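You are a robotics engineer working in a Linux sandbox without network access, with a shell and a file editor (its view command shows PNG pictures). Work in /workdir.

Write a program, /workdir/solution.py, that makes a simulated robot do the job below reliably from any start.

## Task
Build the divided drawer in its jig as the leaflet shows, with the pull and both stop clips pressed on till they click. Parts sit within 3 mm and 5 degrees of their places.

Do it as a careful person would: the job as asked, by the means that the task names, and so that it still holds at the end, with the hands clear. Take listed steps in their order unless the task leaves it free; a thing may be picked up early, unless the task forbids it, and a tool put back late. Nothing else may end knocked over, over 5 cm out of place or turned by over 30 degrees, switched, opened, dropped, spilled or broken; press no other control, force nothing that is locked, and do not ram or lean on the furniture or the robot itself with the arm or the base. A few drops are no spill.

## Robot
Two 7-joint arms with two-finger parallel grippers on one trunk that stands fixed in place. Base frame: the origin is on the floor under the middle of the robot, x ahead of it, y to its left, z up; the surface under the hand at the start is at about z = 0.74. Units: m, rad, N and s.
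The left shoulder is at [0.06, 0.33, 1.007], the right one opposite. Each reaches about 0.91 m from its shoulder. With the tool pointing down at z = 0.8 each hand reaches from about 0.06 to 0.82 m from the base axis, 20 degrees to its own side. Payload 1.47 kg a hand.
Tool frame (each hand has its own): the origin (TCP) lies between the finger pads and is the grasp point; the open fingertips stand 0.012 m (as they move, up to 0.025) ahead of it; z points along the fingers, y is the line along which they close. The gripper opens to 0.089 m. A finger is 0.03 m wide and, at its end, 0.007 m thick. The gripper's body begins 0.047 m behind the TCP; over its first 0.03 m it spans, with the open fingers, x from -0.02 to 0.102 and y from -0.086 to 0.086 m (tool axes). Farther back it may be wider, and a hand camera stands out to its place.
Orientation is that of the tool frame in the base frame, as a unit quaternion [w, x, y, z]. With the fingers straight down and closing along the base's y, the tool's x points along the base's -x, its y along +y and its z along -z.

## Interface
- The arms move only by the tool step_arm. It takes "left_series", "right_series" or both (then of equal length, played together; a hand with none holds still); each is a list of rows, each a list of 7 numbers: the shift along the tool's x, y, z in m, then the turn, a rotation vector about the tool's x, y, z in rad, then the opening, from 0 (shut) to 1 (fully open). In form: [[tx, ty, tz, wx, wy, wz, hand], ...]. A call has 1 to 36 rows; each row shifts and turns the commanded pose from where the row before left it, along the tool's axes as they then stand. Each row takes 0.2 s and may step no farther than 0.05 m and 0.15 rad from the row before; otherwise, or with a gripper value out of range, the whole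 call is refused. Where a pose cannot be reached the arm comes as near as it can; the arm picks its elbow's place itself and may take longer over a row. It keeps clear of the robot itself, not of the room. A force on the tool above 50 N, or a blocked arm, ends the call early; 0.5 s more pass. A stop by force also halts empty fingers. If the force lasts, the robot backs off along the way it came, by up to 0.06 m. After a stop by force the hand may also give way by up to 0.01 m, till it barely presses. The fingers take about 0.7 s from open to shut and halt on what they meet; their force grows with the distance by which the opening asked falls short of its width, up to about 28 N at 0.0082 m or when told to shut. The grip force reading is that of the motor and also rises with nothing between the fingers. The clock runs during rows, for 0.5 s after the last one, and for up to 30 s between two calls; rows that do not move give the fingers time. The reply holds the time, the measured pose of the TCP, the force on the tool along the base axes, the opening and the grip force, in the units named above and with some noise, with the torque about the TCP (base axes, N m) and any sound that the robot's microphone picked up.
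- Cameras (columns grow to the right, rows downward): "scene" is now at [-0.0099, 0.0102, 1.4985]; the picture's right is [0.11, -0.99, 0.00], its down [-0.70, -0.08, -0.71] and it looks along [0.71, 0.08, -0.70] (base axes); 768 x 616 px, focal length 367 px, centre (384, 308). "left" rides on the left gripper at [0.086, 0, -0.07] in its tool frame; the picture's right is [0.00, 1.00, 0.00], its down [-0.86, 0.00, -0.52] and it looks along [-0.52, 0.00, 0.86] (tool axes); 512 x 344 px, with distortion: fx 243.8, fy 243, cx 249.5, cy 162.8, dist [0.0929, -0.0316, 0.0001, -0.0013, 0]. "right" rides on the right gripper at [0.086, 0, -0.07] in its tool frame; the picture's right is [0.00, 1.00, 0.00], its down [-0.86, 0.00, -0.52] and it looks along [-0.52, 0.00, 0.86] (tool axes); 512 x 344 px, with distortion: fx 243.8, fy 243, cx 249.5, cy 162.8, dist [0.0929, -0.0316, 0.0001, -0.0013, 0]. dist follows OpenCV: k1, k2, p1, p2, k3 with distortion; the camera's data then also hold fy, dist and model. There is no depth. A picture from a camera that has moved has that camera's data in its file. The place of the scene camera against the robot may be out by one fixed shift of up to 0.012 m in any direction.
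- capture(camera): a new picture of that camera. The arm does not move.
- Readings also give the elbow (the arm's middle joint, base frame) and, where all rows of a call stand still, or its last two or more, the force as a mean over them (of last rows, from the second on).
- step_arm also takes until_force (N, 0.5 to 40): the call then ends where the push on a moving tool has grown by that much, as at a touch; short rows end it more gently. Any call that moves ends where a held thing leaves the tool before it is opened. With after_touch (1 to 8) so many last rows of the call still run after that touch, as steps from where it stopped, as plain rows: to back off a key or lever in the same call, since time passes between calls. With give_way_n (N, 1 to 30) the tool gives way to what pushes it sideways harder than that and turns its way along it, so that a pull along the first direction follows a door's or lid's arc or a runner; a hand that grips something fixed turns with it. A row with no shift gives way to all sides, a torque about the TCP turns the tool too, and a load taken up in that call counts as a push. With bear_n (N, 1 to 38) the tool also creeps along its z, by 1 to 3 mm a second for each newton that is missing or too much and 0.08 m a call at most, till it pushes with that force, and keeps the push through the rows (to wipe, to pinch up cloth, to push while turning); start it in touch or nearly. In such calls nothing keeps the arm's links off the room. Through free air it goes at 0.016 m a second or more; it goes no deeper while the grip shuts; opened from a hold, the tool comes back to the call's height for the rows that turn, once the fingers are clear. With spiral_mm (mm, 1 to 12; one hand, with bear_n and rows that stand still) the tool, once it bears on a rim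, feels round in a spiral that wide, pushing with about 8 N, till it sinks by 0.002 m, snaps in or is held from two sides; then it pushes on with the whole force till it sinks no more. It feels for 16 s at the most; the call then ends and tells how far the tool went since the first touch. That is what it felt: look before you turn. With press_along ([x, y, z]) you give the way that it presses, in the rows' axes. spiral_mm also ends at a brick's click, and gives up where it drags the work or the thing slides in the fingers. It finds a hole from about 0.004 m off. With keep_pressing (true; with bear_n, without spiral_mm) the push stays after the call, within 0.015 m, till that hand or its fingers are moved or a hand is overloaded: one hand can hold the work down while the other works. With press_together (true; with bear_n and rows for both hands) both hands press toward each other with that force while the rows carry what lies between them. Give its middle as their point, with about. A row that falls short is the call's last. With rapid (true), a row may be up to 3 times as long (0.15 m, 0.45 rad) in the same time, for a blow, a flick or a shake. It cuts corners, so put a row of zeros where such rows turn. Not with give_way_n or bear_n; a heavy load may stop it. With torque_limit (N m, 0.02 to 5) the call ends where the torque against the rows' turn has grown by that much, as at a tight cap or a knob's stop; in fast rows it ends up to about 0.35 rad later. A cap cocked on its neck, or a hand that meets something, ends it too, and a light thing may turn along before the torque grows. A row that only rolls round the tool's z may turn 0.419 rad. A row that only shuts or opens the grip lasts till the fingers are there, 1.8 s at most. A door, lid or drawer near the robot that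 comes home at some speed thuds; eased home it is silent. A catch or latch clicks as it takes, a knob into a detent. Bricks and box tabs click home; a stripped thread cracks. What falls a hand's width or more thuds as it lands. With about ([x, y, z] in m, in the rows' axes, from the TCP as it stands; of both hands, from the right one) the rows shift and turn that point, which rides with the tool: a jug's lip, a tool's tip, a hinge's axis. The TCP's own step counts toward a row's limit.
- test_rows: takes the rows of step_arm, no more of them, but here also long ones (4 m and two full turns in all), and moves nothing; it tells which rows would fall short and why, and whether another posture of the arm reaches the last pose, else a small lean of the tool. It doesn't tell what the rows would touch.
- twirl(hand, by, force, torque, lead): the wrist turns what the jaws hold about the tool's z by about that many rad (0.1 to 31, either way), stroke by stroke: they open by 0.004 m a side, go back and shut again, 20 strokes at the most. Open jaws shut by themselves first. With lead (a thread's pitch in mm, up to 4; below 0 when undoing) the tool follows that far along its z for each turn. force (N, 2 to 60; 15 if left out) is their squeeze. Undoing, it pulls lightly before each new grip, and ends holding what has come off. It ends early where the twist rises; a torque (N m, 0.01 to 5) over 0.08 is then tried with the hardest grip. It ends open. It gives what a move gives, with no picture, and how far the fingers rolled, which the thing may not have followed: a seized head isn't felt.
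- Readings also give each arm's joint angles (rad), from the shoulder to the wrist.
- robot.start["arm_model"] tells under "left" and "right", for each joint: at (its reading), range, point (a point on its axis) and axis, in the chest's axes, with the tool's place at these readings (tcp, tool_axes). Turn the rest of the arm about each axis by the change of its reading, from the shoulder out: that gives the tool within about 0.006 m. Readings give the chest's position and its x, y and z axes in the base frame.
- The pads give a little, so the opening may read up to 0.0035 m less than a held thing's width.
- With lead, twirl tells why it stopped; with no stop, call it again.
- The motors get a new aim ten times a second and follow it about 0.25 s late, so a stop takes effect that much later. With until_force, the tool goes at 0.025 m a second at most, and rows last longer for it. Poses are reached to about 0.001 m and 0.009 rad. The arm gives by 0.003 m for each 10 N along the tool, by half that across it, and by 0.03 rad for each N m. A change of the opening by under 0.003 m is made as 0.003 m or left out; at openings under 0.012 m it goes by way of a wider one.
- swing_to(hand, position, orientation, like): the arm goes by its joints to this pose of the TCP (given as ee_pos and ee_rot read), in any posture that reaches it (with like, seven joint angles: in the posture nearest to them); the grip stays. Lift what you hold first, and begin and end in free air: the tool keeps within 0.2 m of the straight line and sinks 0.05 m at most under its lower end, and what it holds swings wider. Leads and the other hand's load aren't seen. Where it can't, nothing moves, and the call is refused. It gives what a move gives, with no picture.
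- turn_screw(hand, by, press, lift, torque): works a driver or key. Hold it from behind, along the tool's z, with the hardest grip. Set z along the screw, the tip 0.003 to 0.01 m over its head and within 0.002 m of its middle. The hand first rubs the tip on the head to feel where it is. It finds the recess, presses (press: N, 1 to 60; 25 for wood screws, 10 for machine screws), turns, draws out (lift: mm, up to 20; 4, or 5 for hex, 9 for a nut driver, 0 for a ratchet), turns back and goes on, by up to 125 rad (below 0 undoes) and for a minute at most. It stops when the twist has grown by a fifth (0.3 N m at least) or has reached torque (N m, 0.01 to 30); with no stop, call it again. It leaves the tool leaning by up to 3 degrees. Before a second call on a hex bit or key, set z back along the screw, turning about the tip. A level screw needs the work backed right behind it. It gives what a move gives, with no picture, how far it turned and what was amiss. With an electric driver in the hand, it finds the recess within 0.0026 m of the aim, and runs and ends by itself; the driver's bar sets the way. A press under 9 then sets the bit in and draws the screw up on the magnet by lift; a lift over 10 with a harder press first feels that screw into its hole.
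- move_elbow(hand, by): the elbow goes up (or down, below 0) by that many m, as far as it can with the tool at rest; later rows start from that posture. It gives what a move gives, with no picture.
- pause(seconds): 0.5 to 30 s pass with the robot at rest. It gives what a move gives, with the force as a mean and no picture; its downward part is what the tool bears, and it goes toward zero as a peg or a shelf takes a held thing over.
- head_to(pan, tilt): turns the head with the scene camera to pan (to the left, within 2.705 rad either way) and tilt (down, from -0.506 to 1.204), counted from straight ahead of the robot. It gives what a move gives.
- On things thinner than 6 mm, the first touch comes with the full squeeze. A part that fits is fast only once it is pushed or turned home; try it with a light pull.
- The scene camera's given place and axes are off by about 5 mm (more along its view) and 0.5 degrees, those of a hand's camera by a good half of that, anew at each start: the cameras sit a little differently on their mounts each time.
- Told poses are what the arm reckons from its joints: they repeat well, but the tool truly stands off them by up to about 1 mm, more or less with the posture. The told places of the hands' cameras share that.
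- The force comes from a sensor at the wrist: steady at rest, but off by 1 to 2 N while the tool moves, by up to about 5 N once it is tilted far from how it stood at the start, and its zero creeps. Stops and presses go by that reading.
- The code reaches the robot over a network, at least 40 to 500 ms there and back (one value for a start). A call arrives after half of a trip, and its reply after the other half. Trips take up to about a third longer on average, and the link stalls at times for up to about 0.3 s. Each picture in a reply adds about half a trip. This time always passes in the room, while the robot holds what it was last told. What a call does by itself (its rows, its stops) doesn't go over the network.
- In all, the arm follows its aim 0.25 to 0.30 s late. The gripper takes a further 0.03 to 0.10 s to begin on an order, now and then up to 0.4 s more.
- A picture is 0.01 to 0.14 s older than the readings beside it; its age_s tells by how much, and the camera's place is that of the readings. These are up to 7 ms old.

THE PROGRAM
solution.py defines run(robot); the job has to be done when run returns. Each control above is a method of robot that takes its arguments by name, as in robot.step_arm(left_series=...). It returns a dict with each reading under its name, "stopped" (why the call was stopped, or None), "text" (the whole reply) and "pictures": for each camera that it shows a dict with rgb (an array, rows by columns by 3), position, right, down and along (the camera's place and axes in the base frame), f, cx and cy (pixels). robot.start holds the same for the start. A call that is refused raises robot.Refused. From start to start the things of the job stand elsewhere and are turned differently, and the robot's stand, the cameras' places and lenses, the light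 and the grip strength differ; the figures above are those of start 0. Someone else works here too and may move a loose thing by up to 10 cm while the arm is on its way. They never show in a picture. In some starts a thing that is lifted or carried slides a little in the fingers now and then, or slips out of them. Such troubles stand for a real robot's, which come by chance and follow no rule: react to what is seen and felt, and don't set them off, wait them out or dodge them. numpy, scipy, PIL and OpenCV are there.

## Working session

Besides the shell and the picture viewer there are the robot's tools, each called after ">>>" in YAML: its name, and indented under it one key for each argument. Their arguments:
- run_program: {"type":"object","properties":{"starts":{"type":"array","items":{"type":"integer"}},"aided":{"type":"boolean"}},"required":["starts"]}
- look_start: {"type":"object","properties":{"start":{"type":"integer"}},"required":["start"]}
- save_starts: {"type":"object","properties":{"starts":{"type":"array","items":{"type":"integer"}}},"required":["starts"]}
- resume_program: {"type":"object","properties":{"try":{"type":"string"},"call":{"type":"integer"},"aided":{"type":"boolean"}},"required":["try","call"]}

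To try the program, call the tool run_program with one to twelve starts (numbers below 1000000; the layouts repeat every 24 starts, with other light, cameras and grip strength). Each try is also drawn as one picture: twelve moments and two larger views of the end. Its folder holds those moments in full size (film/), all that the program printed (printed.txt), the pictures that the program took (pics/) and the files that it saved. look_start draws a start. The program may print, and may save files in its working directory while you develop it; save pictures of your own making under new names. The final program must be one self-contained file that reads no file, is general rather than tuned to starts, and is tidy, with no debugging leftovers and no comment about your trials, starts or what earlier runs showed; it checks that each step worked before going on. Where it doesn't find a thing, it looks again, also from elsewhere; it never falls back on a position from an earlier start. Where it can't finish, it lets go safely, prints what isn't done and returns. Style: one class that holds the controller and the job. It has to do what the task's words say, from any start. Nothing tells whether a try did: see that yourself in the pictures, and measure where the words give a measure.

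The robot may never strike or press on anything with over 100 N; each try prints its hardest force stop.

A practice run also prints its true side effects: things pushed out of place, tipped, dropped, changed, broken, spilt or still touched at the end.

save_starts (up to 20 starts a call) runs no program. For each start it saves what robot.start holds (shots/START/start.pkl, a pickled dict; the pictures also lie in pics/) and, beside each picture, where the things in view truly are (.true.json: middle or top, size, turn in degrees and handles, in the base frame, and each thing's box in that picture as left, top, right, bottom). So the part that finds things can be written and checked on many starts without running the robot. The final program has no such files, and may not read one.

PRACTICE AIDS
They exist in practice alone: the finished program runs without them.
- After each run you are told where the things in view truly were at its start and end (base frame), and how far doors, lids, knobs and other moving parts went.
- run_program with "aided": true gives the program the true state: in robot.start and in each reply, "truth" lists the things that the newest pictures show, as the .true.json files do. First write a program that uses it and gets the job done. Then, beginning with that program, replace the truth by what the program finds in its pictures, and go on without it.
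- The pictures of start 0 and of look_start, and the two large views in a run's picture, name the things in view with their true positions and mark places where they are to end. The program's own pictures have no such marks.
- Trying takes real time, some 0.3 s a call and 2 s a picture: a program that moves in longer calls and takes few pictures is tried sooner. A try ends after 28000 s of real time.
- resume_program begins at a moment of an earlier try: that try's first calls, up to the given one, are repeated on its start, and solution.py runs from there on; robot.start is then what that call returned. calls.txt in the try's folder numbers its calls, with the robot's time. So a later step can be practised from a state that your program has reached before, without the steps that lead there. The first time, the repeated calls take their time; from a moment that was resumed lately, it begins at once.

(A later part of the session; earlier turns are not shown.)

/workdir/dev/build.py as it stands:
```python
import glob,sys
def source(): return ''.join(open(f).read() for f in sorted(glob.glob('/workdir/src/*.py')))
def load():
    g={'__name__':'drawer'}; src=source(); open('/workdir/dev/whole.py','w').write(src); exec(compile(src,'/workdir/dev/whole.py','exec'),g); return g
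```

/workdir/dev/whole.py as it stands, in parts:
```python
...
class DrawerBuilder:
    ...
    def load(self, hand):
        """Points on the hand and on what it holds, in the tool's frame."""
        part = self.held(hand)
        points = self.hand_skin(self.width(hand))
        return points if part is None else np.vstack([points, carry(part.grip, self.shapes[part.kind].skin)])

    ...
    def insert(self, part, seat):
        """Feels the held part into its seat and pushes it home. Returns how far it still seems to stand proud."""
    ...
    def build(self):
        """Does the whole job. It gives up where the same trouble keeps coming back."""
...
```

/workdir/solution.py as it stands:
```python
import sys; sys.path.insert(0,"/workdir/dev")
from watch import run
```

```bash
cd /workdir && cat src/m_job* src/n_job*
```

```text
    # ------------------------------------------------------------------ handling parts

    def approach(self, part, move):
        """Brings the hand to just above a part, looking twice. Returns False if it does not lie as the move was planned."""
        hand, grasp, site = move.hand, move.grasp, move.start
        joints = self.access(hand, grasp, site)
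        top = self.overhead(hand, self.backed_off(part.pose @ grasp.approach, site.rise), self.hand_skin(grasp.opening))
        roomy = self.is_clear(hand, joints, top, self.hand_skin(FULL_OPENING), self.things(), 0.008)
        self.travel(hand, top, joints, FULL_OPENING if roomy else grasp.opening)
        views = [self.see(hand)]
        self.look_at(part, views)
        change = inv(site.pose @ grasp.approach) @ part.pose @ grasp.approach
        change = max(norm(change[:3, 3]) / 0.002, norm(rotation_vector(change)) / 0.05)
        if change > 8 or change > 1 and self.access(hand, grasp, self.origin(part, part.pose, site.others)) is None:
            return False
        self.glide(hand, opening=grasp.opening)
        self.glide(hand, self.backed_off(part.pose @ grasp.approach, site.rise), rest=1)
        if grasp.opening:
            self.look_at(part, views + [self.see(hand)])
        return True

    def take(self, part, move):
        """Lifts a part that has just been grasped free."""
        hand = move.hand
        part.stood, part.clicked, low = part.pose, False, self.aim[hand]
        if move.act == self.seat:
            self.note_held(part)
        if self.lift(hand, move.start.rise, pace=0.008, until_force=15):
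            self.glide(hand, low, pace=0.004)
            self.let_go(part, part.stood)
            self.forget(part)
            raise Setback(f"the {part.name} is stuck")

    def shove(self, part, move):
        """Slides a part along with the fingertips."""
        hand, behind = move.hand, part.pose @ move.grasp.pose
        if not self.glide(hand, behind, pace=0.004, until_force=4):
            self.glide(hand, shift(*move.way) @ behind, pace=0.004, until_force=6)
        part.pose = shift(*(self.aim[hand] - behind)[:2, 3]) @ part.pose
        self.glide(hand, shift(*-unit(move.way) * 0.002) @ self.aim[hand])
        self.glide(hand, self.backed_off(self.aim[hand], move.start.rise), pace=0.008)
        self.forget(part)

    def close_on(self, part, hand, grasp, pose, start):
        """Feels its way in from a start to a grasp on a part at a pose, and shuts the fingers."""
        self.settle(hand, start)
        start, way = self.aim[hand], (pose @ grasp.approach - start)[:3, 3]
        blocked = self.glide(hand, shift(*way) @ start, pace=0.004, until_force=6)
        if not blocked:
            self.glide(hand, rest=1)
            miss = inv(self.tool(hand)) @ pose @ grasp.approach
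            self.glide(hand, opening=0, rest=2)
        if blocked or not self.holds(hand, grasp):
            self.glide(hand, opening=grasp.opening, rest=1)
            self.glide(hand, start)
            if part.hand is None:
                self.forget(part)
            raise Setback(f"the grasp on the {part.name} failed")
        part.grip = shift(miss[0, 3], 0, miss[2, 3]) @ twist(rotation_vector(miss) * [0, 1, 0]) @ inv(grasp.pose)
        part.hand, part.grasp = hand, grasp

    def pass_over(self, part, move):
        """The other hand takes over a panel in the air, and stands it on the bench."""
        giver, taker, grasp = move.hand, other_hand(move.hand), move.second
        self.rise(giver)
        self.swing(giver, move.meeting @ inv(part.grip))
        self.glide(taker, opening=0.07)
        self.swing(taker, move.meeting @ grasp.pose @ shift(z=-0.08))
        self.glide(taker, rest=1)
        views = [self.see(hand) for hand in HANDS]
        guess = self.locate(part, [self.tool(giver) @ part.grip], views, spread(6, 1, 6, 1, 8, 1), (), self.tool(giver), (8, 4, 2))[0]
        part.grip = inv(self.tool(giver)) @ guess.pose
        self.glide(taker, opening=grasp.opening + 0.008)
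        self.close_on(part, taker, grasp, guess.pose, guess.pose @ grasp.pose @ shift(z=-0.045))
        self.glide(giver, opening=move.grasp.opening, rest=2)
        self.glide(giver, self.aim[giver] @ shift(z=-0.08))
        self.put_down(part, move)

    def bring(self, part, site):
        """Carries the held part to above a site."""
        above = shift(z=site.rise + 0.015) @ site.pose @ inv(part.grip)
        self.travel(part.hand, self.overhead(part.hand, above, self.load(part.hand)), self.access(part.hand, part.grasp, site))

    def let_go(self, part, rest):
        hand = part.hand
        self.glide(hand, opening=part.grasp.opening, rest=2)
        part.hand, part.pose = None, rest
        self.glide(hand, self.backed_off(self.aim[hand], 0.035), pace=0.01, rest=1)

    def put_down(self, part, move):
        """Sets the held part on the bench, feeling for it. Unless it simply stands there, it has to be looked at anew."""
        site = move.goal
        self.bring(part, site)
        self.settle(part.hand, shift(z=0.025) @ site.pose @ inv(part.grip))
        part.tried.append(Record(hand=part.hand, tool=site.pose @ part.grasp.pose, taking=False))
        if not self.lift(part.hand, -0.036, pace=0.0015, until_force=3):
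            self.bare[norm(self.bare[:, :2] - self.middle(part, site.pose)[:2], axis=1) < 0.04, 2] = 0
            raise Setback(f"the {part.name} found nothing to stand on")
        self.let_go(part, site.pose if site.rest is None else site.rest)
        if max(tilt(site.pose), tilt(part.pose)) > 1:
            self.forget(part)

    def put_aside(self, part):
        """Sets a held part down at a free place: upright if it can, else as it was taken up."""
        things, hand = self.things(), part.hand
        self.rise(hand)
        sites = (site for rest in RESTS[part.kind] for place in self.free_places(part, things)
                 if (self.resting(part.kind, place, 0, *rest) @ part.grasp.pose)[2, 2] < -0.35
                 for site in self.berths(part, place, things, [rest]) if self.access(hand, part.grasp, site) is not None)
        self.put_down(part, Record(goal=next(sites, None) or self.site(part, part.stood, things)))
        if part.pose is not None:
            self.forget(part)

    def hops(self, seat):
        """Small shifts of a seat at which to feel for the way in, the nearest first."""
        steps = sorted(itertools.product(range(-4, 5), repeat=2), key=lambda step: np.hypot(1.1 * step[0], step[1]))
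        return [shift(*turn("z", heading(seat))[:3, :2] @ step * MM) @ seat for step in steps]

    def insert(self, part, seat):
        """Feels the held part into its seat and pushes it home. Returns how far it still seems to stand proud."""
        hand, grip = part.hand, part.grip
        self.glide(hand, shift(z=part.drop + 0.02) @ seat @ inv(part.grip), rest=1)
        for count, hop in enumerate(self.hops(seat)[:45 if part.misfits else 25]):
            if count % 4 == 0:
                self.look_at_held(part)
            if norm(rotation_vector(grip @ inv(part.grip))) > 0.15:
                break
            tool = hop @ inv(part.grip)
            self.settle(hand, shift(z=part.drop + (0.008 if part.kind == "long divider" else 0.004)) @ tool)
            above = self.aim[hand]
            proud = self.push_home(part, hand, tool)
            if proud < (0.012 if part.drop > 0.03 else 0.0025):
                return proud
            self.glide(hand, above, pace=0.008)
        part.misfits += 1
        self.shake()
        raise Setback(f"the {part.name} did not go in")

    def push_home(self, part, hand, tool):
        def proud():
            return (self.tool(hand) - tool)[2, 3]
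        if not self.lift(hand, part.drop - proud() - 0.009, pace=0.001, until_force=3) or proud() < part.drop - 0.003:
            self.lift(hand, -proud() - 0.006, pace=0.001 if part.kind in PRESS_POINTS else 0.003, until_force=8)
        return proud()

    def press_on(self, part, hand, force):
        """Presses on a part with shut fingertips, up to a force or a click. Returns whether it is home."""
        top = np.array(PRESS_POINTS.get(part.kind, (0, 0, self.shapes[part.kind].size[2] / MM))) * MM
        for extra in range(0, 30, 5):
            tool = self.aim[hand] @ turn("y", extra)
            tip = [-0.0156 * np.clip(tool[2, 0] / 0.08, -1, 1), 0, self.fingertip(0)]
            tool[:3, 3] = carry(part.pose, top[None])[0] - tool[:3, :3] @ tip
            if min(self.slack(hand, tool), self.slack(hand, shift(z=0.014) @ tool)) > -0.002:
                break
        clicks = self.clicks
        self.glide(hand, shift(z=0.014) @ tool, opening=0, rest=2)
        self.settle(hand, shift(z=0.014) @ tool)
        above, unloaded = self.aim[hand], self.force(hand)
        self.lift(hand, -0.014, pace=0.002, until_force=4)
        for _ in range(12):
            if self.clicks > clicks or (self.force(hand) - unloaded)[2] > force or self.lift(hand, -0.003, pace=0.001):
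                break
        home = self.clicks > clicks if part.kind in PRESS_POINTS else (self.tool(hand) - tool)[2, 3] < 0.002
        self.glide(hand, above, pace=0.004)
        return home

    def set_upright(self, part, seat):
        """Nudges a wall that was set in aslant upright, with the back of the near finger as the fingers open."""
        hand, start = part.hand, self.aim[part.hand]
        self.glide(hand, opening=part.grasp.width + 0.004, rest=1)
        outward = -seat.rest[:3, 1]
        axis = np.cross(outward, [0, 0, 1])
        way = 0.037 * np.radians(seat.slant) + 0.012
        for extra in range(0, 16):
            end = twist(axis * np.radians(extra)) @ start
            end[:3, 3] = start[:3, 3] + outward * (way - 0.025 * np.radians(extra)) + [0, 0, 0.003]
            if min(self.slack(hand, end), self.slack(hand, shift(z=0.035) @ end)) > -0.003:
                break
        part.grasp.opening = part.grasp.width + 0.024
        self.glide(hand, opening=part.grasp.opening, rest=1)
        self.glide(hand, end, pace=0.002, until_force=4)

    def seat(self, part, move):
        """Puts the held part into the drawer, presses it home and sees that it sits there."""
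        hand, seat, clicks = part.hand, move.goal, self.clicks
        self.bring(part, seat)
        home = self.insert(part, seat.pose) < 0.0025
        if seat.slant:
            self.set_upright(part, seat)
        self.let_go(part, seat.rest)
        if part.kind in PRESS_POINTS:
            home = part.clicked = self.clicks > clicks or self.press_on(part, hand, 39)
        elif not home:
            home = self.press_on(part, hand, 8)
        self.rise(hand)
        self.glide(hand, opening=0.06, rest=2)
        part.done = home and self.is_seated(part, [self.register(self.see(hand))])
        if not part.done:
            self.forget(part)
            raise Setback(f"the {part.name} does not sit right")

    def make_move(self, part, move):
        """Carries out a move. A way of taking the part that fails is not tried again soon."""
        try:
            if not self.approach(part, move):
                return
            if not move.act:
                self.shove(part, move)
                return
            self.close_on(part, move.hand, move.grasp, part.pose, self.backed_off(part.pose @ move.grasp.approach, move.start.rise))
        except Setback:
            part.tried.append(Record(hand=move.hand, tool=move.start.pose @ move.grasp.approach, taking=True))
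            raise
        self.take(part, move)
        move.act(part, move)

    # ------------------------------------------------------------------ the job

    def survey(self):
        """Finds the jig, the leaflet, the bench's rim and all parts, and how the three cameras truly sit."""
        self.bench.pose = shift(z=BENCH + 0.06)
        for pan, down in ((-0.1, 0.85), (0.15, 0.95), (-0.4, 0.75), (0.4, 0.75)):
            self.now = self.robot.head_to(pan=pan, tilt=down)
            self.overview = self.glance()
            pose = self.spot_felt(self.overview)
            if pose is not None:
                break
        else:
            raise Setback("the jig is nowhere to be seen")
        self.jig, *inside = (self.add_fixture(kind, pose) for kind in ("jig", "bottom", "felt"))
        leaflet = self.add_fixture("leaflet", self.spot_leaflet([self.overview]))
        self.map_bench(self.overview)
        felts, racks = [], {}
        for hand, side in zip(HANDS, (1, -1)):
            views = self.inspect(self.middle(inside[1]), 0.25, 2, [hand])
            for opening in (0.05, 0.02):
                self.glide(hand, opening=opening, rest=2)
                views.append(self.see(hand))
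            self.calibrate(hand, views)
            felts += views[:-2]
            racks[side] = self.inspect(carry(pose, np.array([[0, 0.3 * side, 0.06]]))[0], 0.24, 3, [hand])
        pose = self.measure_felt(felts)
        for thing in [self.jig] + inside:
            thing.pose = pose
        self.bench.pose = shift(z=BENCH)
        self.spot_panels(racks)
        self.correct_head(self.overview)
        self.map_bench(self.overview)
        leaflet.pose = self.spot_leaflet([self.overview], leaflet.pose)
        for part in self.parts:
            if part.pose is None:
                part.seen = pose
                self.find(part, self.overview, [] if part.kind == "pull" else felts + racks[1] + racks[-1])
        for first, second in itertools.combinations(self.parts, 2):
            if (first.kind, first.colour) == (second.kind, second.colour) and (
                    (first.pose - second.pose)[:3, 3] @ (pose @ (first.place - second.place))[:3, 3] < 0):
                first.pose, second.pose = second.pose, first.pose
        self.noted(self.overview)

    def move_ahead(self):
        """A loose part that the growing drawer would put out of reach, and a move that shifts it beforehand."""
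        for part in self.parts:
            if part.kind not in PANELS and not part.done and part.planned is not part.pose:
                part.planned, later = part.pose, self.things_before(part)
                move = not self.next_move(part, later) and self.next_move(part, self.things(), later)
                if move:
                    return part, move
        return None

    def advance(self):
        """Makes the next move, after a look over the bench."""
        for part in self.parts:
            if part.hand:
                self.put_aside(part)
        self.review()
        if any(part.shaken and part.done for part in self.parts):
            self.check_drawer()
        part = next(part for part in self.parts if not part.done)
        if part.shaken:
            self.remeasure(part)
        if (part.clicked or part.kind not in PRESS_POINTS) and self.misplacement(part, part.pose) < (
                0.7 if part.kind == "bin" else 1.2):
            part.pose, part.done = self.jig.pose @ part.place, True
            return
        part, move = part.kind in PANELS and self.move_ahead() or (part, self.next_move(part, self.things()))
        if not move:
            part.tried = []
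            self.forget(part)
            raise Setback(f"no hand gets at the {part.name}")
        self.make_move(part, move)

    def check_drawer(self):
        """Looks at the drawer from all sides. What does not sit right is to be done again."""
        middle = self.jig.pose[:3, 3] + [0, 0, 0.06]
        views = [self.register(view) for hand in HANDS for view in self.inspect(middle, 0.22, 2, [hand])]
        for part in (part for part in self.parts if part.done):
            part.shaken = False
            if views and not self.is_seated(part, views):
                self.question(part, self.glance())

    def build(self):
        """Does the whole job. It gives up where the same trouble keeps coming back."""
        self.survey()
        troubles = {}
        for _ in range(90):
            try:
                self.advance()
                if all(part.done for part in self.parts):
                    self.check_drawer()
            except (Setback, self.robot.Refused) as setback:
                troubles[str(setback)] = troubles.get(str(setback), 0) + 1
                if troubles[str(setback)] > 4:
                    raise Setback(setback) from setback
            if all(part.done for part in self.parts):
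                return
        raise Setback("it took too many moves")

    def stand_clear(self):
        """Sets down what the hands still hold, and draws them back."""
        for hand in HANDS:
            with suppress(Setback, self.robot.Refused):
                if self.held(hand):
                    self.put_aside(self.held(hand))
            with suppress(Setback, self.robot.Refused):
                if self.held(hand):
                    self.lift(hand, -0.3, pace=0.004, until_force=3)
                    self.let_go(self.held(hand), None)
                self.park(hand)


def run(robot):
    builder = DrawerBuilder(robot)
    try:
        builder.build()
    except (Setback, robot.Refused) as trouble:
        missing = ", ".join(part.name for part in builder.parts if not part.done)
        print(f"Not finished, because {trouble}. Not fitted: {missing}.")
    else:
        print("The drawer is built.")
    builder.stand_clear()
```

```bash
cd /workdir && python3 -c "
import sys; sys.path.insert(0,'dev')
import build; g=build.load(); print('ok', len(build.source()))" && python3 -m pyflakes dev/whole.py; cat dev/leafs.py | head -30; cat dev/watch.py; cat dev/harness.py; cat dev/drop.py
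```

```text
ok 112693
import sys,re,glob,json; sys.path.insert(0,'/workdir/dev')
from truth import *
out={}
for f in sorted(glob.glob('/workdir/runs/*/log.txt')):
    t=open(f).read(); a=re.search(r'^layout (\d+)',t,re.M); b=re.search(r'^leaflet (\[.*?\]) (\S+)',t,re.M)
    if a and b:
        L=layout(int(a[1])); J=np.array([t for t in L if t['name']=='drawer front'][0]['centre'])+[.01,-.415,0]
        out['%.2f %.2f %.3f'%(J[0],J[1],[t for t in L if t['name']=='edge pull'][0]['centre'][0])]=(eval(b[1]),float(b[2]))
json.dump(out,open('/workdir/dev/leaf.json','w')); print(len(out))
import sys; sys.path.insert(0,'/workdir/dev')
from harness import *
import plan_test as PT
NAME={'front':'drawer front','back':'drawer back','side':'drawer side','short divider':'short divider','long divider':'long divider','bin':'drawer bin','pull':'edge pull','clip':'stop clip'}
def r1(x): return np.round(x,1)
class Watch(DrawerBuilder):
    """only logs; the truth never reaches the logic"""
    def see(s,c):
        f=sys._getframe(1); names=[]
        while f and len(names)<3:
            if f.f_code.co_filename.endswith('whole.py') and not f.f_code.co_name.startswith('<'): names.append(f.f_code.co_name+(':'+f.f_locals['part'].name if hasattr(f.f_locals.get('part'),'name') else ''))
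            f=f.f_back
        s.robot.tag=' < '.join(names); v=super().see(c); p=s.robot.pics[-1]; v.index=len(s.robot.pics)-1
        p['world']=[(t.name,t.kind,t.pose,t.hand,getattr(t,'grip',None)) for t in s.fixtures+s.parts]; p['mounts']=dict(s.mounts); p['extra']={t.name:(t.seen,t.stood,t.done) for t in s.parts}
        for t in p['truth'] or (): s.known=[u for u in getattr(s,'known',[]) if not(u['name']==t['name'] and norm(np.subtract(u['centre'],t['centre']))<.02)]+[t]
        return v
    def err(s,part,pose,fresh=True):
        if pose is None: return 'no pose'
        c=s.middle(part,pose); L=[t for t in (s.robot.truth if fresh else getattr(s,'known',[])) or () if t['name']==NAME[part.kind]]
        o='at %s yaw %.1f tilt %.1f'%(np.round(c*1e3),heading(pose),tilt(pose))
        if not L: return o+' (no truth)'
        t=min(L,key=lambda t:norm(t['centre']-c))
        return o+' | truth-est %s yaw %s tilt %s'%(r1((t['centre']-c)*1e3),t['yaw'],t['tilt'])
    def likeness(s,*a):
        r=super().likeness(*a); s.last=r; return r
    def survey(s):
        super().survey(); log('SURVEY jig',r1(s.jig.pose[:3,3]*1e3),r1(heading(s.jig.pose)),'t%.0f'%s.now['time'])
        for p in s.parts: log('  S',p.name,s.err(p,p.pose,False))
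    def calibrate(s,h,v):
        r=super().calibrate(h,v); log('CALIB',h,round(r,2),r1(s.mounts[h][:3,3]*1e3),r1(np.degrees(rotation_vector(s.mounts[h])))); return r
    def spot_leaflet(s,*a):
        r=super().spot_leaflet(*a); log('LEAFLET',r if r is None else (r1(r[:3,3]*1e3),r1(heading(r)))); return r
    def identify(s,part,place,views):
        t0=time.process_time(); g=super().identify(part,place,views); log('IDENT',part.name,'from',np.round(place*1e3),'pics',[v.index for v in views],'score %.2f'%g.score,s.err(part,g.pose),'cpu %.0f'%(time.process_time()-t0)); return g
    def look_at(s,part,views):
        old=part.pose
        try: super().look_at(part,views)
        finally: log('LOOK',part.name,len(views),'score %.2f'%s.last[0],'moved',r1((s.middle(part,part.pose if part.pose is not None else part.seen)-s.middle(part,old))*1e3),s.err(part,part.pose))
    def look_at_held(s,part):
        old=part.grip; super().look_at_held(part); d=part.grip@inv(old)
        log('HELD',part.name,'slide',r1(d[:3,3]*1e3),r1(np.degrees(rotation_vector(d))),s.err(part,s.tool(part.hand)@part.grip))
    def is_seated(s,part,views):
        r=super().is_seated(part,views); log('SEATED' if r else 'FAIL NOT SEATED',part.name,'score %.2f'%s.guess.score,'mis %.2f'%s.misplacement(part,s.guess.pose),s.err(part,s.jig.pose@part.place),'t%.0f'%s.now['time']); return r
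    def remeasure(s,part):
        old=part.pose; super().remeasure(part); log('REMEASURE',part.name,'score %.2f'%s.guess.score,'moved',r1((part.pose-old)[:3,3]*1e3),s.err(part,part.pose))
    def locate(s,*a,**k):
        r=super().locate(*a,**k); s.guess=r[0] if r else None; return r
    def forget(s,part): log('FORGET',part.name,'by',sys._getframe(1).f_code.co_name); super().forget(part)
    def make_move(s,part,move):
        log('MOVE',part.name,PT.describe(s,part,move)); super().make_move(part,move)
    def advance(s):
        try: super().advance()
        except (Setback,s.robot.Refused) as e: log('SETBACK',e); raise
def run(robot,cls=Watch):
    R=Spy(robot); b=cls(R)
    try:
        try: b.build(); log('BUILT t%.0f'%b.now['time']); print('built')
        except (Setback,robot.Refused) as e: log('FAIL gave up',e); print('gave up',e)
        b.stand_clear()
    except Exception: log(traceback.format_exc()); print('ERR',traceback.format_exc()[-300:])
    R.save()
"""dev only: logs every call, keeps pictures, subclasses the builder"""
import resource,sys,pickle,time,traceback,glob,os; sys.path.insert(0,'/workdir/dev')
import numpy as np, build, cv2
from scipy.optimize import least_squares
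G=build.load(); globals().update({k:v for k,v in G.items() if not k.startswith('__')})
np.set_printoptions(precision=1,suppress=True,linewidth=200)
LOG=open('log.txt','a') if not os.getcwd().startswith('/workdir') or 'runs' in os.getcwd() else sys.stdout
def log(*a): print(*a,file=LOG,flush=True)
class Spy:
    def __init__(s,robot):
        s.r=robot; s.Refused=robot.Refused; s.start=dict(robot.start); s.pics=[]; s.now=robot.start; s.truth=robot.start.get('truth'); s.n=0; s.tag=''; s.cap=1900
    def __getattr__(s,name):
        def call(**kw):
            s.n+=1
            if s.n>s.cap: raise RuntimeError('call cap')
            try: r=getattr(s.r,name)(**kw)
            except s.Refused as e: log(s.n,name,'REFUSED',e,np.round(np.multiply(kw.get('position',0),1e3)),np.round(kw.get('like',0),2).tolist()); raise
            if r.get('pictures') and r.get('truth') is not None: s.truth=r['truth']
            if name=='capture':
                c=kw['camera']; p=dict(r['pictures'][c]); del p['rgb']; p.update(cam=c,tag=s.tag,n=s.n,truth=r.get('truth'),now={k:v for k,v in s.now.items() if k not in('pictures','text','truth','arm_model')})
                s.pics.append(p); log(s.n,'pic',len(s.pics)-1,c,s.tag,'rss%d'%(resource.getrusage(0).ru_maxrss/1e3),time.strftime('%H:%M:%S'))
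                if len(s.pics)%20==0: s.save()
            else:
                s.now=r; h=kw.get('hand') or ('left' if 'left_series' in kw else 'right')
                extra=[('STOP:touch' if 'as much as was asked' in l else l) for l in r['text'].split('\n') if l and not l.startswith(('left_','right_','time','chest','head','left joints','right joints'))]
                o={k:v for k,v in kw.items() if k not in('hand','left_series','right_series','position','orientation','like')}
                log(s.n,name[:5],h[0],len(kw.get(h+'_series',())),'t%.0f'%r['time'],np.array(r[h+'_ee_pos'])*1e3,'F',np.array(r.get(h+'_mean force',r[h+'_ft_force'])),'w%.1f'%(r[h+'_grip_width']*1e3),o or '',*extra,*(['T',np.round(np.array(r[h+'_ft_torque'])*100)] if 'until_force' in kw else []))
            return r
        return call
    def save(s): pickle.dump(dict(pics=s.pics,start={k:v for k,v in s.start.items() if k!='pictures'}),open('pics.pkl','wb'))
"""practice only: lets parts fall on the way, to try the recovery"""
from watch import *
import watch
CHANCE=.5; KINDS=None
class Drop(Watch):
    rng=None; armed=None; dropped=(); fails=None
    def bring(s,part,site):
        s.rng=s.rng or np.random.default_rng(int(abs(s.robot.start['pictures']['scene']['f'])*1e4+SEED))
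        if part.name not in s.dropped and (not KINDS or part.kind in KINDS):
            s.dropped+=(part.name,)
            if s.rng.random()<CHANCE: s.armed=s.rng.uniform(0,.8)
        try: super().bring(part,site)
        finally: s.armed=None; s.carrying=False
    def carry_leg(s,*a):
        s.carrying=True; return super().carry_leg(*a)
    carrying=False
    def follow(s,hand,poses,pace,rest=0,**o):
        if s.armed is None or not s.carrying or len(poses)<3: return super().follow(hand,poses,pace,rest,**o)
        k=max(1,int(s.armed*len(poses))); s.armed=None; real=s.robot.step_arm; w=s.width(hand); part=s.held(hand)
        def step(**kw):
            del s.robot.__dict__['step_arm']
            rows=[list(r) for r in kw[hand+'_series']][:min(k,28)+3]
            for r in rows[-3:]: r[6]=min(1,(w+.008)/FULL_OPENING)
            rows+=[[0]*6+[rows[-1][6]],[0]*7,[0]*7,[0]*7]
            r=dict(real(**{hand+'_series':rows})); r['stopped']='dropped'; log('NOTE dropped',part.name,'at',np.round((s.middle(part,s.tool(hand)@part.grip)-s.jig.pose[:3,3])*1e3)); return r
        s.robot.step_arm=step
        return super().follow(hand,poses,pace,rest,**o)
    def advance(s):
        try: super().advance()
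        except Setback as e:
            m=str(e); s.fails=s.fails or {}; s.fails[m]=s.fails.get(m,0)+1
            if s.fails[m]>=(2 if 'no hand' in m else 1 if 'nowhere' in m else 4) and not any(p.hand for p in s.parts):
                p=next((p for p in s.parts if m.endswith('the '+p.name) or 'the %s '%p.name in m),None)
                if p:
                    log('FAIL SKIP',p.name); s.parts.remove(p); s.fails[m]=0
                    if 'no hand' in m: s.add_fixture(p.kind,p.seen).done=False
                    return
            raise
SEED=0
def run(robot): watch.run(robot,Drop)
python3.13: No module named pyflakes
```

```bash
cd /workdir && cat > dev/final.sh <<'E'
cd /workdir && python3 -c "
import sys; sys.path.insert(0,'dev')
import build; build.load(); open('solution.py','w').write(build.source())" && wc solution.py
E
cat > dev/loader.sh <<'E'
printf 'import sys; sys.path.insert(0,"/workdir/dev")\nfrom %s import run\n' "${1:-watch}" > /workdir/solution.py
E
sh dev/final.sh; cp -r src src_020; grep -c . runs/020_start47/calls.txt; head -5 runs/020_start47/calls.txt; grep -n -i "force" runs/020_start47/log.txt | grep -v until_force | cut -c1-300 | head
```

```text
  1940  13250 112693 solution.py
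772
1 1.1 s head_to
2 4.2 s swing_to
3 7.3 s swing_to
4 7.4 s capture
5 10.4 s swing_to
280:265 swing l 0 t606 [584.3 651.9 879. ] F [-0.5  0.1 -0.5] w88.7  stops so far: 1, the hardest at 54 N stopped (left hand): the force on the tool passed its limit at 54 N (the readings are from after the stop); the commanded pose is now the measured one
284:269 swing l 0 t611 [626.6 657.4 869.2] F [-0.1 -1.1 -0.2] w88.7  stops so far: 2, the hardest at 54 N stopped (left hand): the force on the tool passed its limit at 52 N (the readings are from after the stop); the commanded pose is now the measured one
```

>>> run_program:
  starts: [200,201,202,203,204,205]

```text
start 200: the program ran to its end; ended at 1534 s after 789 calls; force stops 0; side effects: none; picture: runs/022_start200/film.png
truly, at the start (base frame, m): drawer front middle [0.7, 0.495, 0.778], turned 0.0 degrees; drawer back middle [0.7, 0.445, 0.778], turned 0.0 degrees; drawer side middle [0.71, -0.188, 0.774], turned 0.0 degrees; short divider middle [0.705, 0.302, 0.765], turned 0.0 degrees; long divider middle [0.7, 0.395, 0.765], turned 0.0 degrees; drawer side middle [0.71, -0.235, 0.774], turned 0.0 degrees; short divider middle [0.705, -0.142, 0.765], turned 0.0 degrees; long divider middle [0.7, 0.348, 0.765], turned 0.0 degrees; drawer bin middle [0.898, -0.359, 0.762], turned -57.0 degrees; drawer bin middle [0.551, -0.144, 0.762], turned 79.0 degrees; drawer bin middle [0.659, -0.342, 0.762], turned 14.0 degrees; stop clip middle [0.857, -0.08, 0.75], turned -169.0 degrees; stop clip middle [0.621, -0.419, 0.75], turned -83.0 degrees; edge pull middle [0.543, -0.337, 0.747], turned -65.0 degrees; drawer bottom middle [0.71, 0.08, 0.747], turned -90.0 degrees
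truly, at the end (base frame, m): drawer front middle [0.613, 0.08, 0.781], turned -90.0 degrees; drawer back middle [0.807, 0.08, 0.781], turned -90.0 degrees; drawer side middle [0.71, 0.214, 0.784], turned 0.0 degrees; short divider middle [0.71, 0.125, 0.775], turned 0.0 degrees; long divider middle [0.741, 0.081, 0.775], turned -90.0 degrees; drawer side middle [0.71, -0.054, 0.784], turned -180.0 degrees; short divider middle [0.71, 0.037, 0.775], turned 0.0 degrees; long divider middle [0.679, 0.08, 0.775], turned -90.0 degrees; drawer bin middle [0.773, 0.168, 0.776], turned -90.0 degrees; drawer bin middle [0.773, 0.08, 0.776], turned 90.0 degrees; drawer bin middle [0.773, -0.007, 0.776], turned 90.0 degrees; stop clip middle [0.807, 0.17, 0.815], turned 90.0 degrees; stop clip middle [0.807, -0.01, 0.815], turned -90.0 degrees; edge pull middle [0.603, 0.08, 0.808], turned -90.0 degrees
The drawer is built.

start 201: the program ran to its end; ended at 2735 s after 1504 calls; force stops 0; side effects: dw stop2 on the floor; picture: runs/022_start201/film.png
truly, at the start (base frame, m): drawer front middle [0.7, 0.345, 0.778], turned 0.0 degrees; drawer back middle [0.7, 0.295, 0.778], turned 0.0 degrees; drawer side middle [0.71, -0.338, 0.774], turned 0.0 degrees; short divider middle [0.705, 0.152, 0.765], turned 0.0 degrees; long divider middle [0.7, 0.245, 0.765], turned 0.0 degrees; drawer side middle [0.71, -0.385, 0.774], turned 0.0 degrees; short divider middle [0.705, -0.292, 0.765], turned 0.0 degrees; long divider middle [0.7, 0.198, 0.765], turned 0.0 degrees; drawer bin middle [0.893, -0.326, 0.762], turned 84.0 degrees; drawer bin middle [0.55, -0.373, 0.762], turned 175.0 degrees; drawer bin middle [0.908, -0.484, 0.762], turned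 -143.0 degrees; stop clip middle [0.845, -0.572, 0.75], turned -106.0 degrees; stop clip middle [0.683, -0.253, 0.75], turned 79.0 degrees; edge pull middle [0.55, -0.56, 0.747], turned -161.0 degrees; drawer bottom middle [0.71, -0.07, 0.747], turned -90.0 degrees
truly, at the end (base frame, m): drawer front middle [0.613, -0.07, 0.781], turned -90.0 degrees; drawer back middle [0.807, -0.07, 0.781], turned -90.0 degrees; drawer side middle [0.711, 0.065, 0.784], turned 0.0 degrees; short divider middle [0.71, -0.025, 0.775], turned 0.0 degrees; long divider middle [0.741, -0.07, 0.775], turned -90.0 degrees; drawer side middle [0.711, -0.204, 0.784], turned 180.0 degrees; short divider middle [0.71, -0.113, 0.775], turned 0.0 degrees; long divider middle [0.679, -0.07, 0.775], turned -90.0 degrees; drawer bin middle [0.772, 0.019, 0.776], turned 90.0 degrees; drawer bin middle [0.773, -0.07, 0.776], turned -90.0 degrees; drawer bin middle [0.774, -0.158, 0.776], turned -90.0 degrees; stop clip middle [0.845, -0.572, 0.75], turned -106.0 degrees; stop clip middle [0.465, -0.096, 0.01], turned 83.0 degrees; edge pull middle [0.603, -0.07, 0.808], turned -90.0 degrees
Not finished, because the left clip is nowhere to be seen. Not fitted: left clip, right clip.

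start 202: the program ran to its end; ended at 2160 s after 1073 calls; force stops 0; side effects: none; picture: runs/022_start202/film.png
truly, at the start (base frame, m): drawer front middle [0.45, 0.345, 0.778], turned 0.0 degrees; drawer back middle [0.45, 0.295, 0.778], turned 0.0 degrees; drawer side middle [0.46, -0.338, 0.774], turned 0.0 degrees; short divider middle [0.455, 0.152, 0.765], turned 0.0 degrees; long divider middle [0.45, 0.245, 0.765], turned 0.0 degrees; drawer side middle [0.46, -0.385, 0.774], turned 0.0 degrees; short divider middle [0.455, -0.292, 0.765], turned 0.0 degrees; long divider middle [0.45, 0.198, 0.765], turned 0.0 degrees; drawer bin middle [0.522, -0.573, 0.762], turned 71.0 degrees; drawer bin middle [0.76, -0.309, 0.762], turned -20.0 degrees; drawer bin middle [0.405, -0.491, 0.762], turned -11.0 degrees; stop clip middle [0.64, -0.354, 0.75], turned 159.0 degrees; stop clip middle [0.28, -0.015, 0.75], turned -58.0 degrees; edge pull middle [0.293, -0.231, 0.747], turned 134.0 degrees; drawer bottom middle [0.46, -0.07, 0.747], turned -90.0 degrees; drawer leaflet middle [0.793, 0.058, 0.873], turned -84.0 degrees
truly, at the end (base frame, m): drawer front middle [0.363, -0.071, 0.781], turned -90.0 degrees; drawer back middle [0.557, -0.07, 0.781], turned -90.0 degrees; drawer side middle [0.46, 0.064, 0.784], turned 0.0 degrees; short divider middle [0.46, -0.026, 0.775], turned 0.0 degrees; long divider middle [0.491, -0.07, 0.775], turned -90.0 degrees; drawer side middle [0.46, -0.204, 0.784], turned -180.0 degrees; short divider middle [0.46, -0.115, 0.775], turned 0.0 degrees; long divider middle [0.429, -0.071, 0.775], turned -90.0 degrees; drawer bin middle [0.524, 0.018, 0.776], turned 90.0 degrees; drawer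 bin middle [0.521, -0.07, 0.776], turned 90.0 degrees; drawer bin middle [0.52, -0.158, 0.776], turned 90.0 degrees; stop clip middle [0.557, -0.16, 0.815], turned 90.0 degrees; stop clip middle [0.557, 0.02, 0.815], turned -91.0 degrees; edge pull middle [0.353, -0.071, 0.808], turned -90.0 degrees
The drawer is built.

start 203: the program ran to its end; ended at 1804 s after 987 calls; force stops 0; side effects: none; picture: runs/022_start203/film.png
truly, at the start (base frame, m): drawer front middle [0.7, 0.345, 0.778], turned 0.0 degrees; drawer back middle [0.7, 0.295, 0.778], turned 0.0 degrees; drawer side middle [0.71, -0.338, 0.774], turned 0.0 degrees; short divider middle [0.705, 0.152, 0.765], turned 0.0 degrees; long divider middle [0.7, 0.245, 0.765], turned 0.0 degrees; drawer side middle [0.71, -0.385, 0.774], turned 0.0 degrees; short divider middle [0.705, -0.292, 0.765], turned 0.0 degrees; long divider middle [0.7, 0.198, 0.765], turned 0.0 degrees; drawer bin middle [0.785, -0.475, 0.762], turned -49.0 degrees; drawer bin middle [0.627, -0.51, 0.762], turned 92.0 degrees; stop clip middle [0.791, -0.249, 0.75], turned 89.0 degrees; stop clip middle [0.534, -0.348, 0.75], turned -164.0 degrees; edge pull middle [0.546, -0.493, 0.747], turned 88.0 degrees
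truly, at the end (base frame, m): drawer front middle [0.613, -0.07, 0.781], turned -90.0 degrees; drawer back middle [0.807, -0.07, 0.781], turned -90.0 degrees; drawer side middle [0.71, 0.064, 0.784], turned 0.0 degrees; short divider middle [0.71, -0.026, 0.775], turned 0.0 degrees; long divider middle [0.741, -0.07, 0.775], turned -90.0 degrees; drawer side middle [0.71, -0.204, 0.784], turned -180.0 degrees; short divider middle [0.71, -0.114, 0.775], turned 0.0 degrees; long divider middle [0.679, -0.071, 0.775], turned -90.0 degrees; drawer bin middle [0.774, 0.018, 0.776], turned 90.0 degrees; drawer bin middle [0.774, -0.069, 0.776], turned 90.0 degrees; drawer bin middle [0.774, -0.157, 0.776], turned -90.0 degrees; stop clip middle [0.807, 0.02, 0.815], turned 90.0 degrees; stop clip middle [0.807, -0.16, 0.815], turned 90.0 degrees; edge pull middle [0.603, -0.07, 0.808], turned -90.0 degrees
The drawer is built.

start 204: the program ran to its end; ended at 6356 s after 2098 calls; force stops 0; side effects: none; picture: runs/022_start204/film.png
truly, at the start (base frame, m): drawer front middle [0.65, 0.395, 0.778], turned 0.0 degrees; drawer back middle [0.65, 0.345, 0.778], turned 0.0 degrees; drawer side middle [0.66, -0.288, 0.774], turned 0.0 degrees; short divider middle [0.655, 0.202, 0.765], turned 0.0 degrees; long divider middle [0.65, 0.295, 0.765], turned 0.0 degrees; drawer side middle [0.66, -0.335, 0.774], turned 0.0 degrees; short divider middle [0.655, -0.242, 0.765], turned 0.0 degrees; long divider middle [0.65, 0.248, 0.765], turned 0.0 degrees; drawer bin middle [0.844, -0.454, 0.762], turned -154.0 degrees; drawer bin middle [0.565, -0.567, 0.762], turned 56.0 degrees; drawer bin middle [0.56, -0.408, 0.762], turned -139.0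 degrees; stop clip middle [0.515, -0.187, 0.75], turned -14.0 degrees; stop clip middle [0.455, -0.287, 0.75], turned 0.0 degrees; edge pull middle [0.474, -0.458, 0.747], turned -89.0 degrees
truly, at the end (base frame, m): drawer front middle [0.563, -0.021, 0.781], turned -90.0 degrees; drawer back middle [0.757, -0.02, 0.781], turned -90.0 degrees; drawer side middle [0.661, 0.113, 0.784], turned 0.0 degrees; short divider middle [0.661, 0.023, 0.775], turned -180.0 degrees; long divider middle [0.652, 0.272, 0.766], turned 0.0 degrees; drawer side middle [0.66, -0.155, 0.784], turned 180.0 degrees; short divider middle [0.661, -0.064, 0.775], turned 0.0 degrees; long divider middle [0.651, 0.246, 0.765], turned 0.0 degrees; drawer bin middle [0.844, -0.454, 0.762], turned -154.0 degrees; drawer bin middle [0.565, -0.567, 0.762], turned 56.0 degrees; drawer bin middle [0.56, -0.408, 0.762], turned -139.0 degrees; stop clip middle [0.515, -0.187, 0.75], turned -14.0 degrees; stop clip middle [0.455, -0.287, 0.75], turned 0.0 degrees; edge pull middle [0.474, -0.458, 0.747], turned -89.0 degrees
Not finished, because it took too many moves. Not fitted: far long divider, near long divider, green bin, yellow bin, blue bin, pull, left clip, right clip.

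start 205: the program ran to its end; ended at 1971 s after 919 calls; force stops 0; side effects: none; picture: runs/022_start205/film.png
truly, at the start (base frame, m): drawer front middle [0.7, 0.445, 0.778], turned 0.0 degrees; drawer back middle [0.7, 0.395, 0.778], turned 0.0 degrees; drawer side middle [0.71, -0.238, 0.774], turned 0.0 degrees; short divider middle [0.705, 0.252, 0.765], turned 0.0 degrees; long divider middle [0.7, 0.345, 0.765], turned 0.0 degrees; drawer side middle [0.71, -0.285, 0.774], turned 0.0 degrees; short divider middle [0.705, -0.192, 0.765], turned 0.0 degrees; long divider middle [0.7, 0.298, 0.765], turned 0.0 degrees; drawer bin middle [0.871, -0.466, 0.762], turned -37.0 degrees; drawer bin middle [0.669, -0.415, 0.762], turned -98.0 degrees; drawer bin middle [0.794, -0.373, 0.762], turned -2.0 degrees; stop clip middle [0.569, 0.059, 0.75], turned 143.0 degrees; stop clip middle [0.538, -0.011, 0.75], turned -130.0 degrees; edge pull middle [0.565, -0.436, 0.747], turned -180.0 degrees; drawer bottom middle [0.71, 0.03, 0.747], turned -90.0 degrees
truly, at the end (base frame, m): drawer front middle [0.613, 0.03, 0.781], turned -90.0 degrees; drawer back middle [0.807, 0.03, 0.781], turned -90.0 degrees; drawer side middle [0.709, 0.164, 0.784], turned 0.0 degrees; short divider middle [0.709, 0.074, 0.775], turned 0.0 degrees; long divider middle [0.678, 0.029, 0.775], turned -90.0 degrees; drawer side middle [0.709, -0.104, 0.784], turned -180.0 degrees; short divider middle [0.709, -0.014, 0.775], turned 0.0 degrees; long divider middle [0.74, 0.03, 0.775], turned -90.0 degrees; drawer bin middle [0.771, 0.116, 0.776], turned -90.0 degrees; drawer bin middle [0.771, 0.03, 0.776], turned -90.0 degrees; drawer bin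 middle [0.77, -0.058, 0.776], turned 90.0 degrees; stop clip middle [0.807, 0.12, 0.815], turned 90.0 degrees; stop clip middle [0.807, -0.06, 0.815], turned -90.0 degrees; edge pull middle [0.603, 0.03, 0.808], turned -90.0 degrees
The drawer is built.
```

```bash
cd /workdir && ls runs | tail -12 && ls runs/022_start204 && ls runs/022_start204/pics | wc -l && ls runs/022_start204/pics | head -5 && sed -n 380,420p runs/022_start204/calls.txt | tr '\n' ';'
```

```text
020_start38
020_start39
020_start40
020_start41
020_start46
020_start47
022_start200
022_start201
022_start202
022_start203
022_start204
022_start205
calls.txt
film
film.png
pics
printed.txt
solution.py
1036
000_left.json
000_left.png
000_right.json
000_right.png
000_scene.json
380 889.1 s step_arm;381 889.2 s capture;382 892.6 s swing_to;383 893.8 s step_arm;384 893.9 s capture;385 895.8 s step_arm;386 897.5 s step_arm;387 897.6 s capture;388 899.1 s step_arm;389 901.5 s step_arm;390 902.6 s step_arm;391 904.3 s step_arm;392 904.4 s capture;393 906.7 s step_arm;394 908.4 s step_arm;395 910.6 s step_arm;396 911.7 s step_arm;397 912.7 s step_arm;398 912.8 s capture;399 914.9 s step_arm;400 916.1 s step_arm;401 917.4 s step_arm;402 918.6 s step_arm;403 921.9 s step_arm;404 926.7 s step_arm;405 928.2 s step_arm;406 929.8 s step_arm;407 931.1 s step_arm;408 932.8 s step_arm;409 932.9 s capture;410 934.7 s swing_to;411 936.1 s swing_to;412 938.3 s swing_to;413 938.5 s capture;414 943.4 s swing_to;415 945.4 s step_arm;416 945.5 s capture;417 948.9 s swing_to;418 950.0 s step_arm;419 950.1 s capture;420 953.5 s swing_to;
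```

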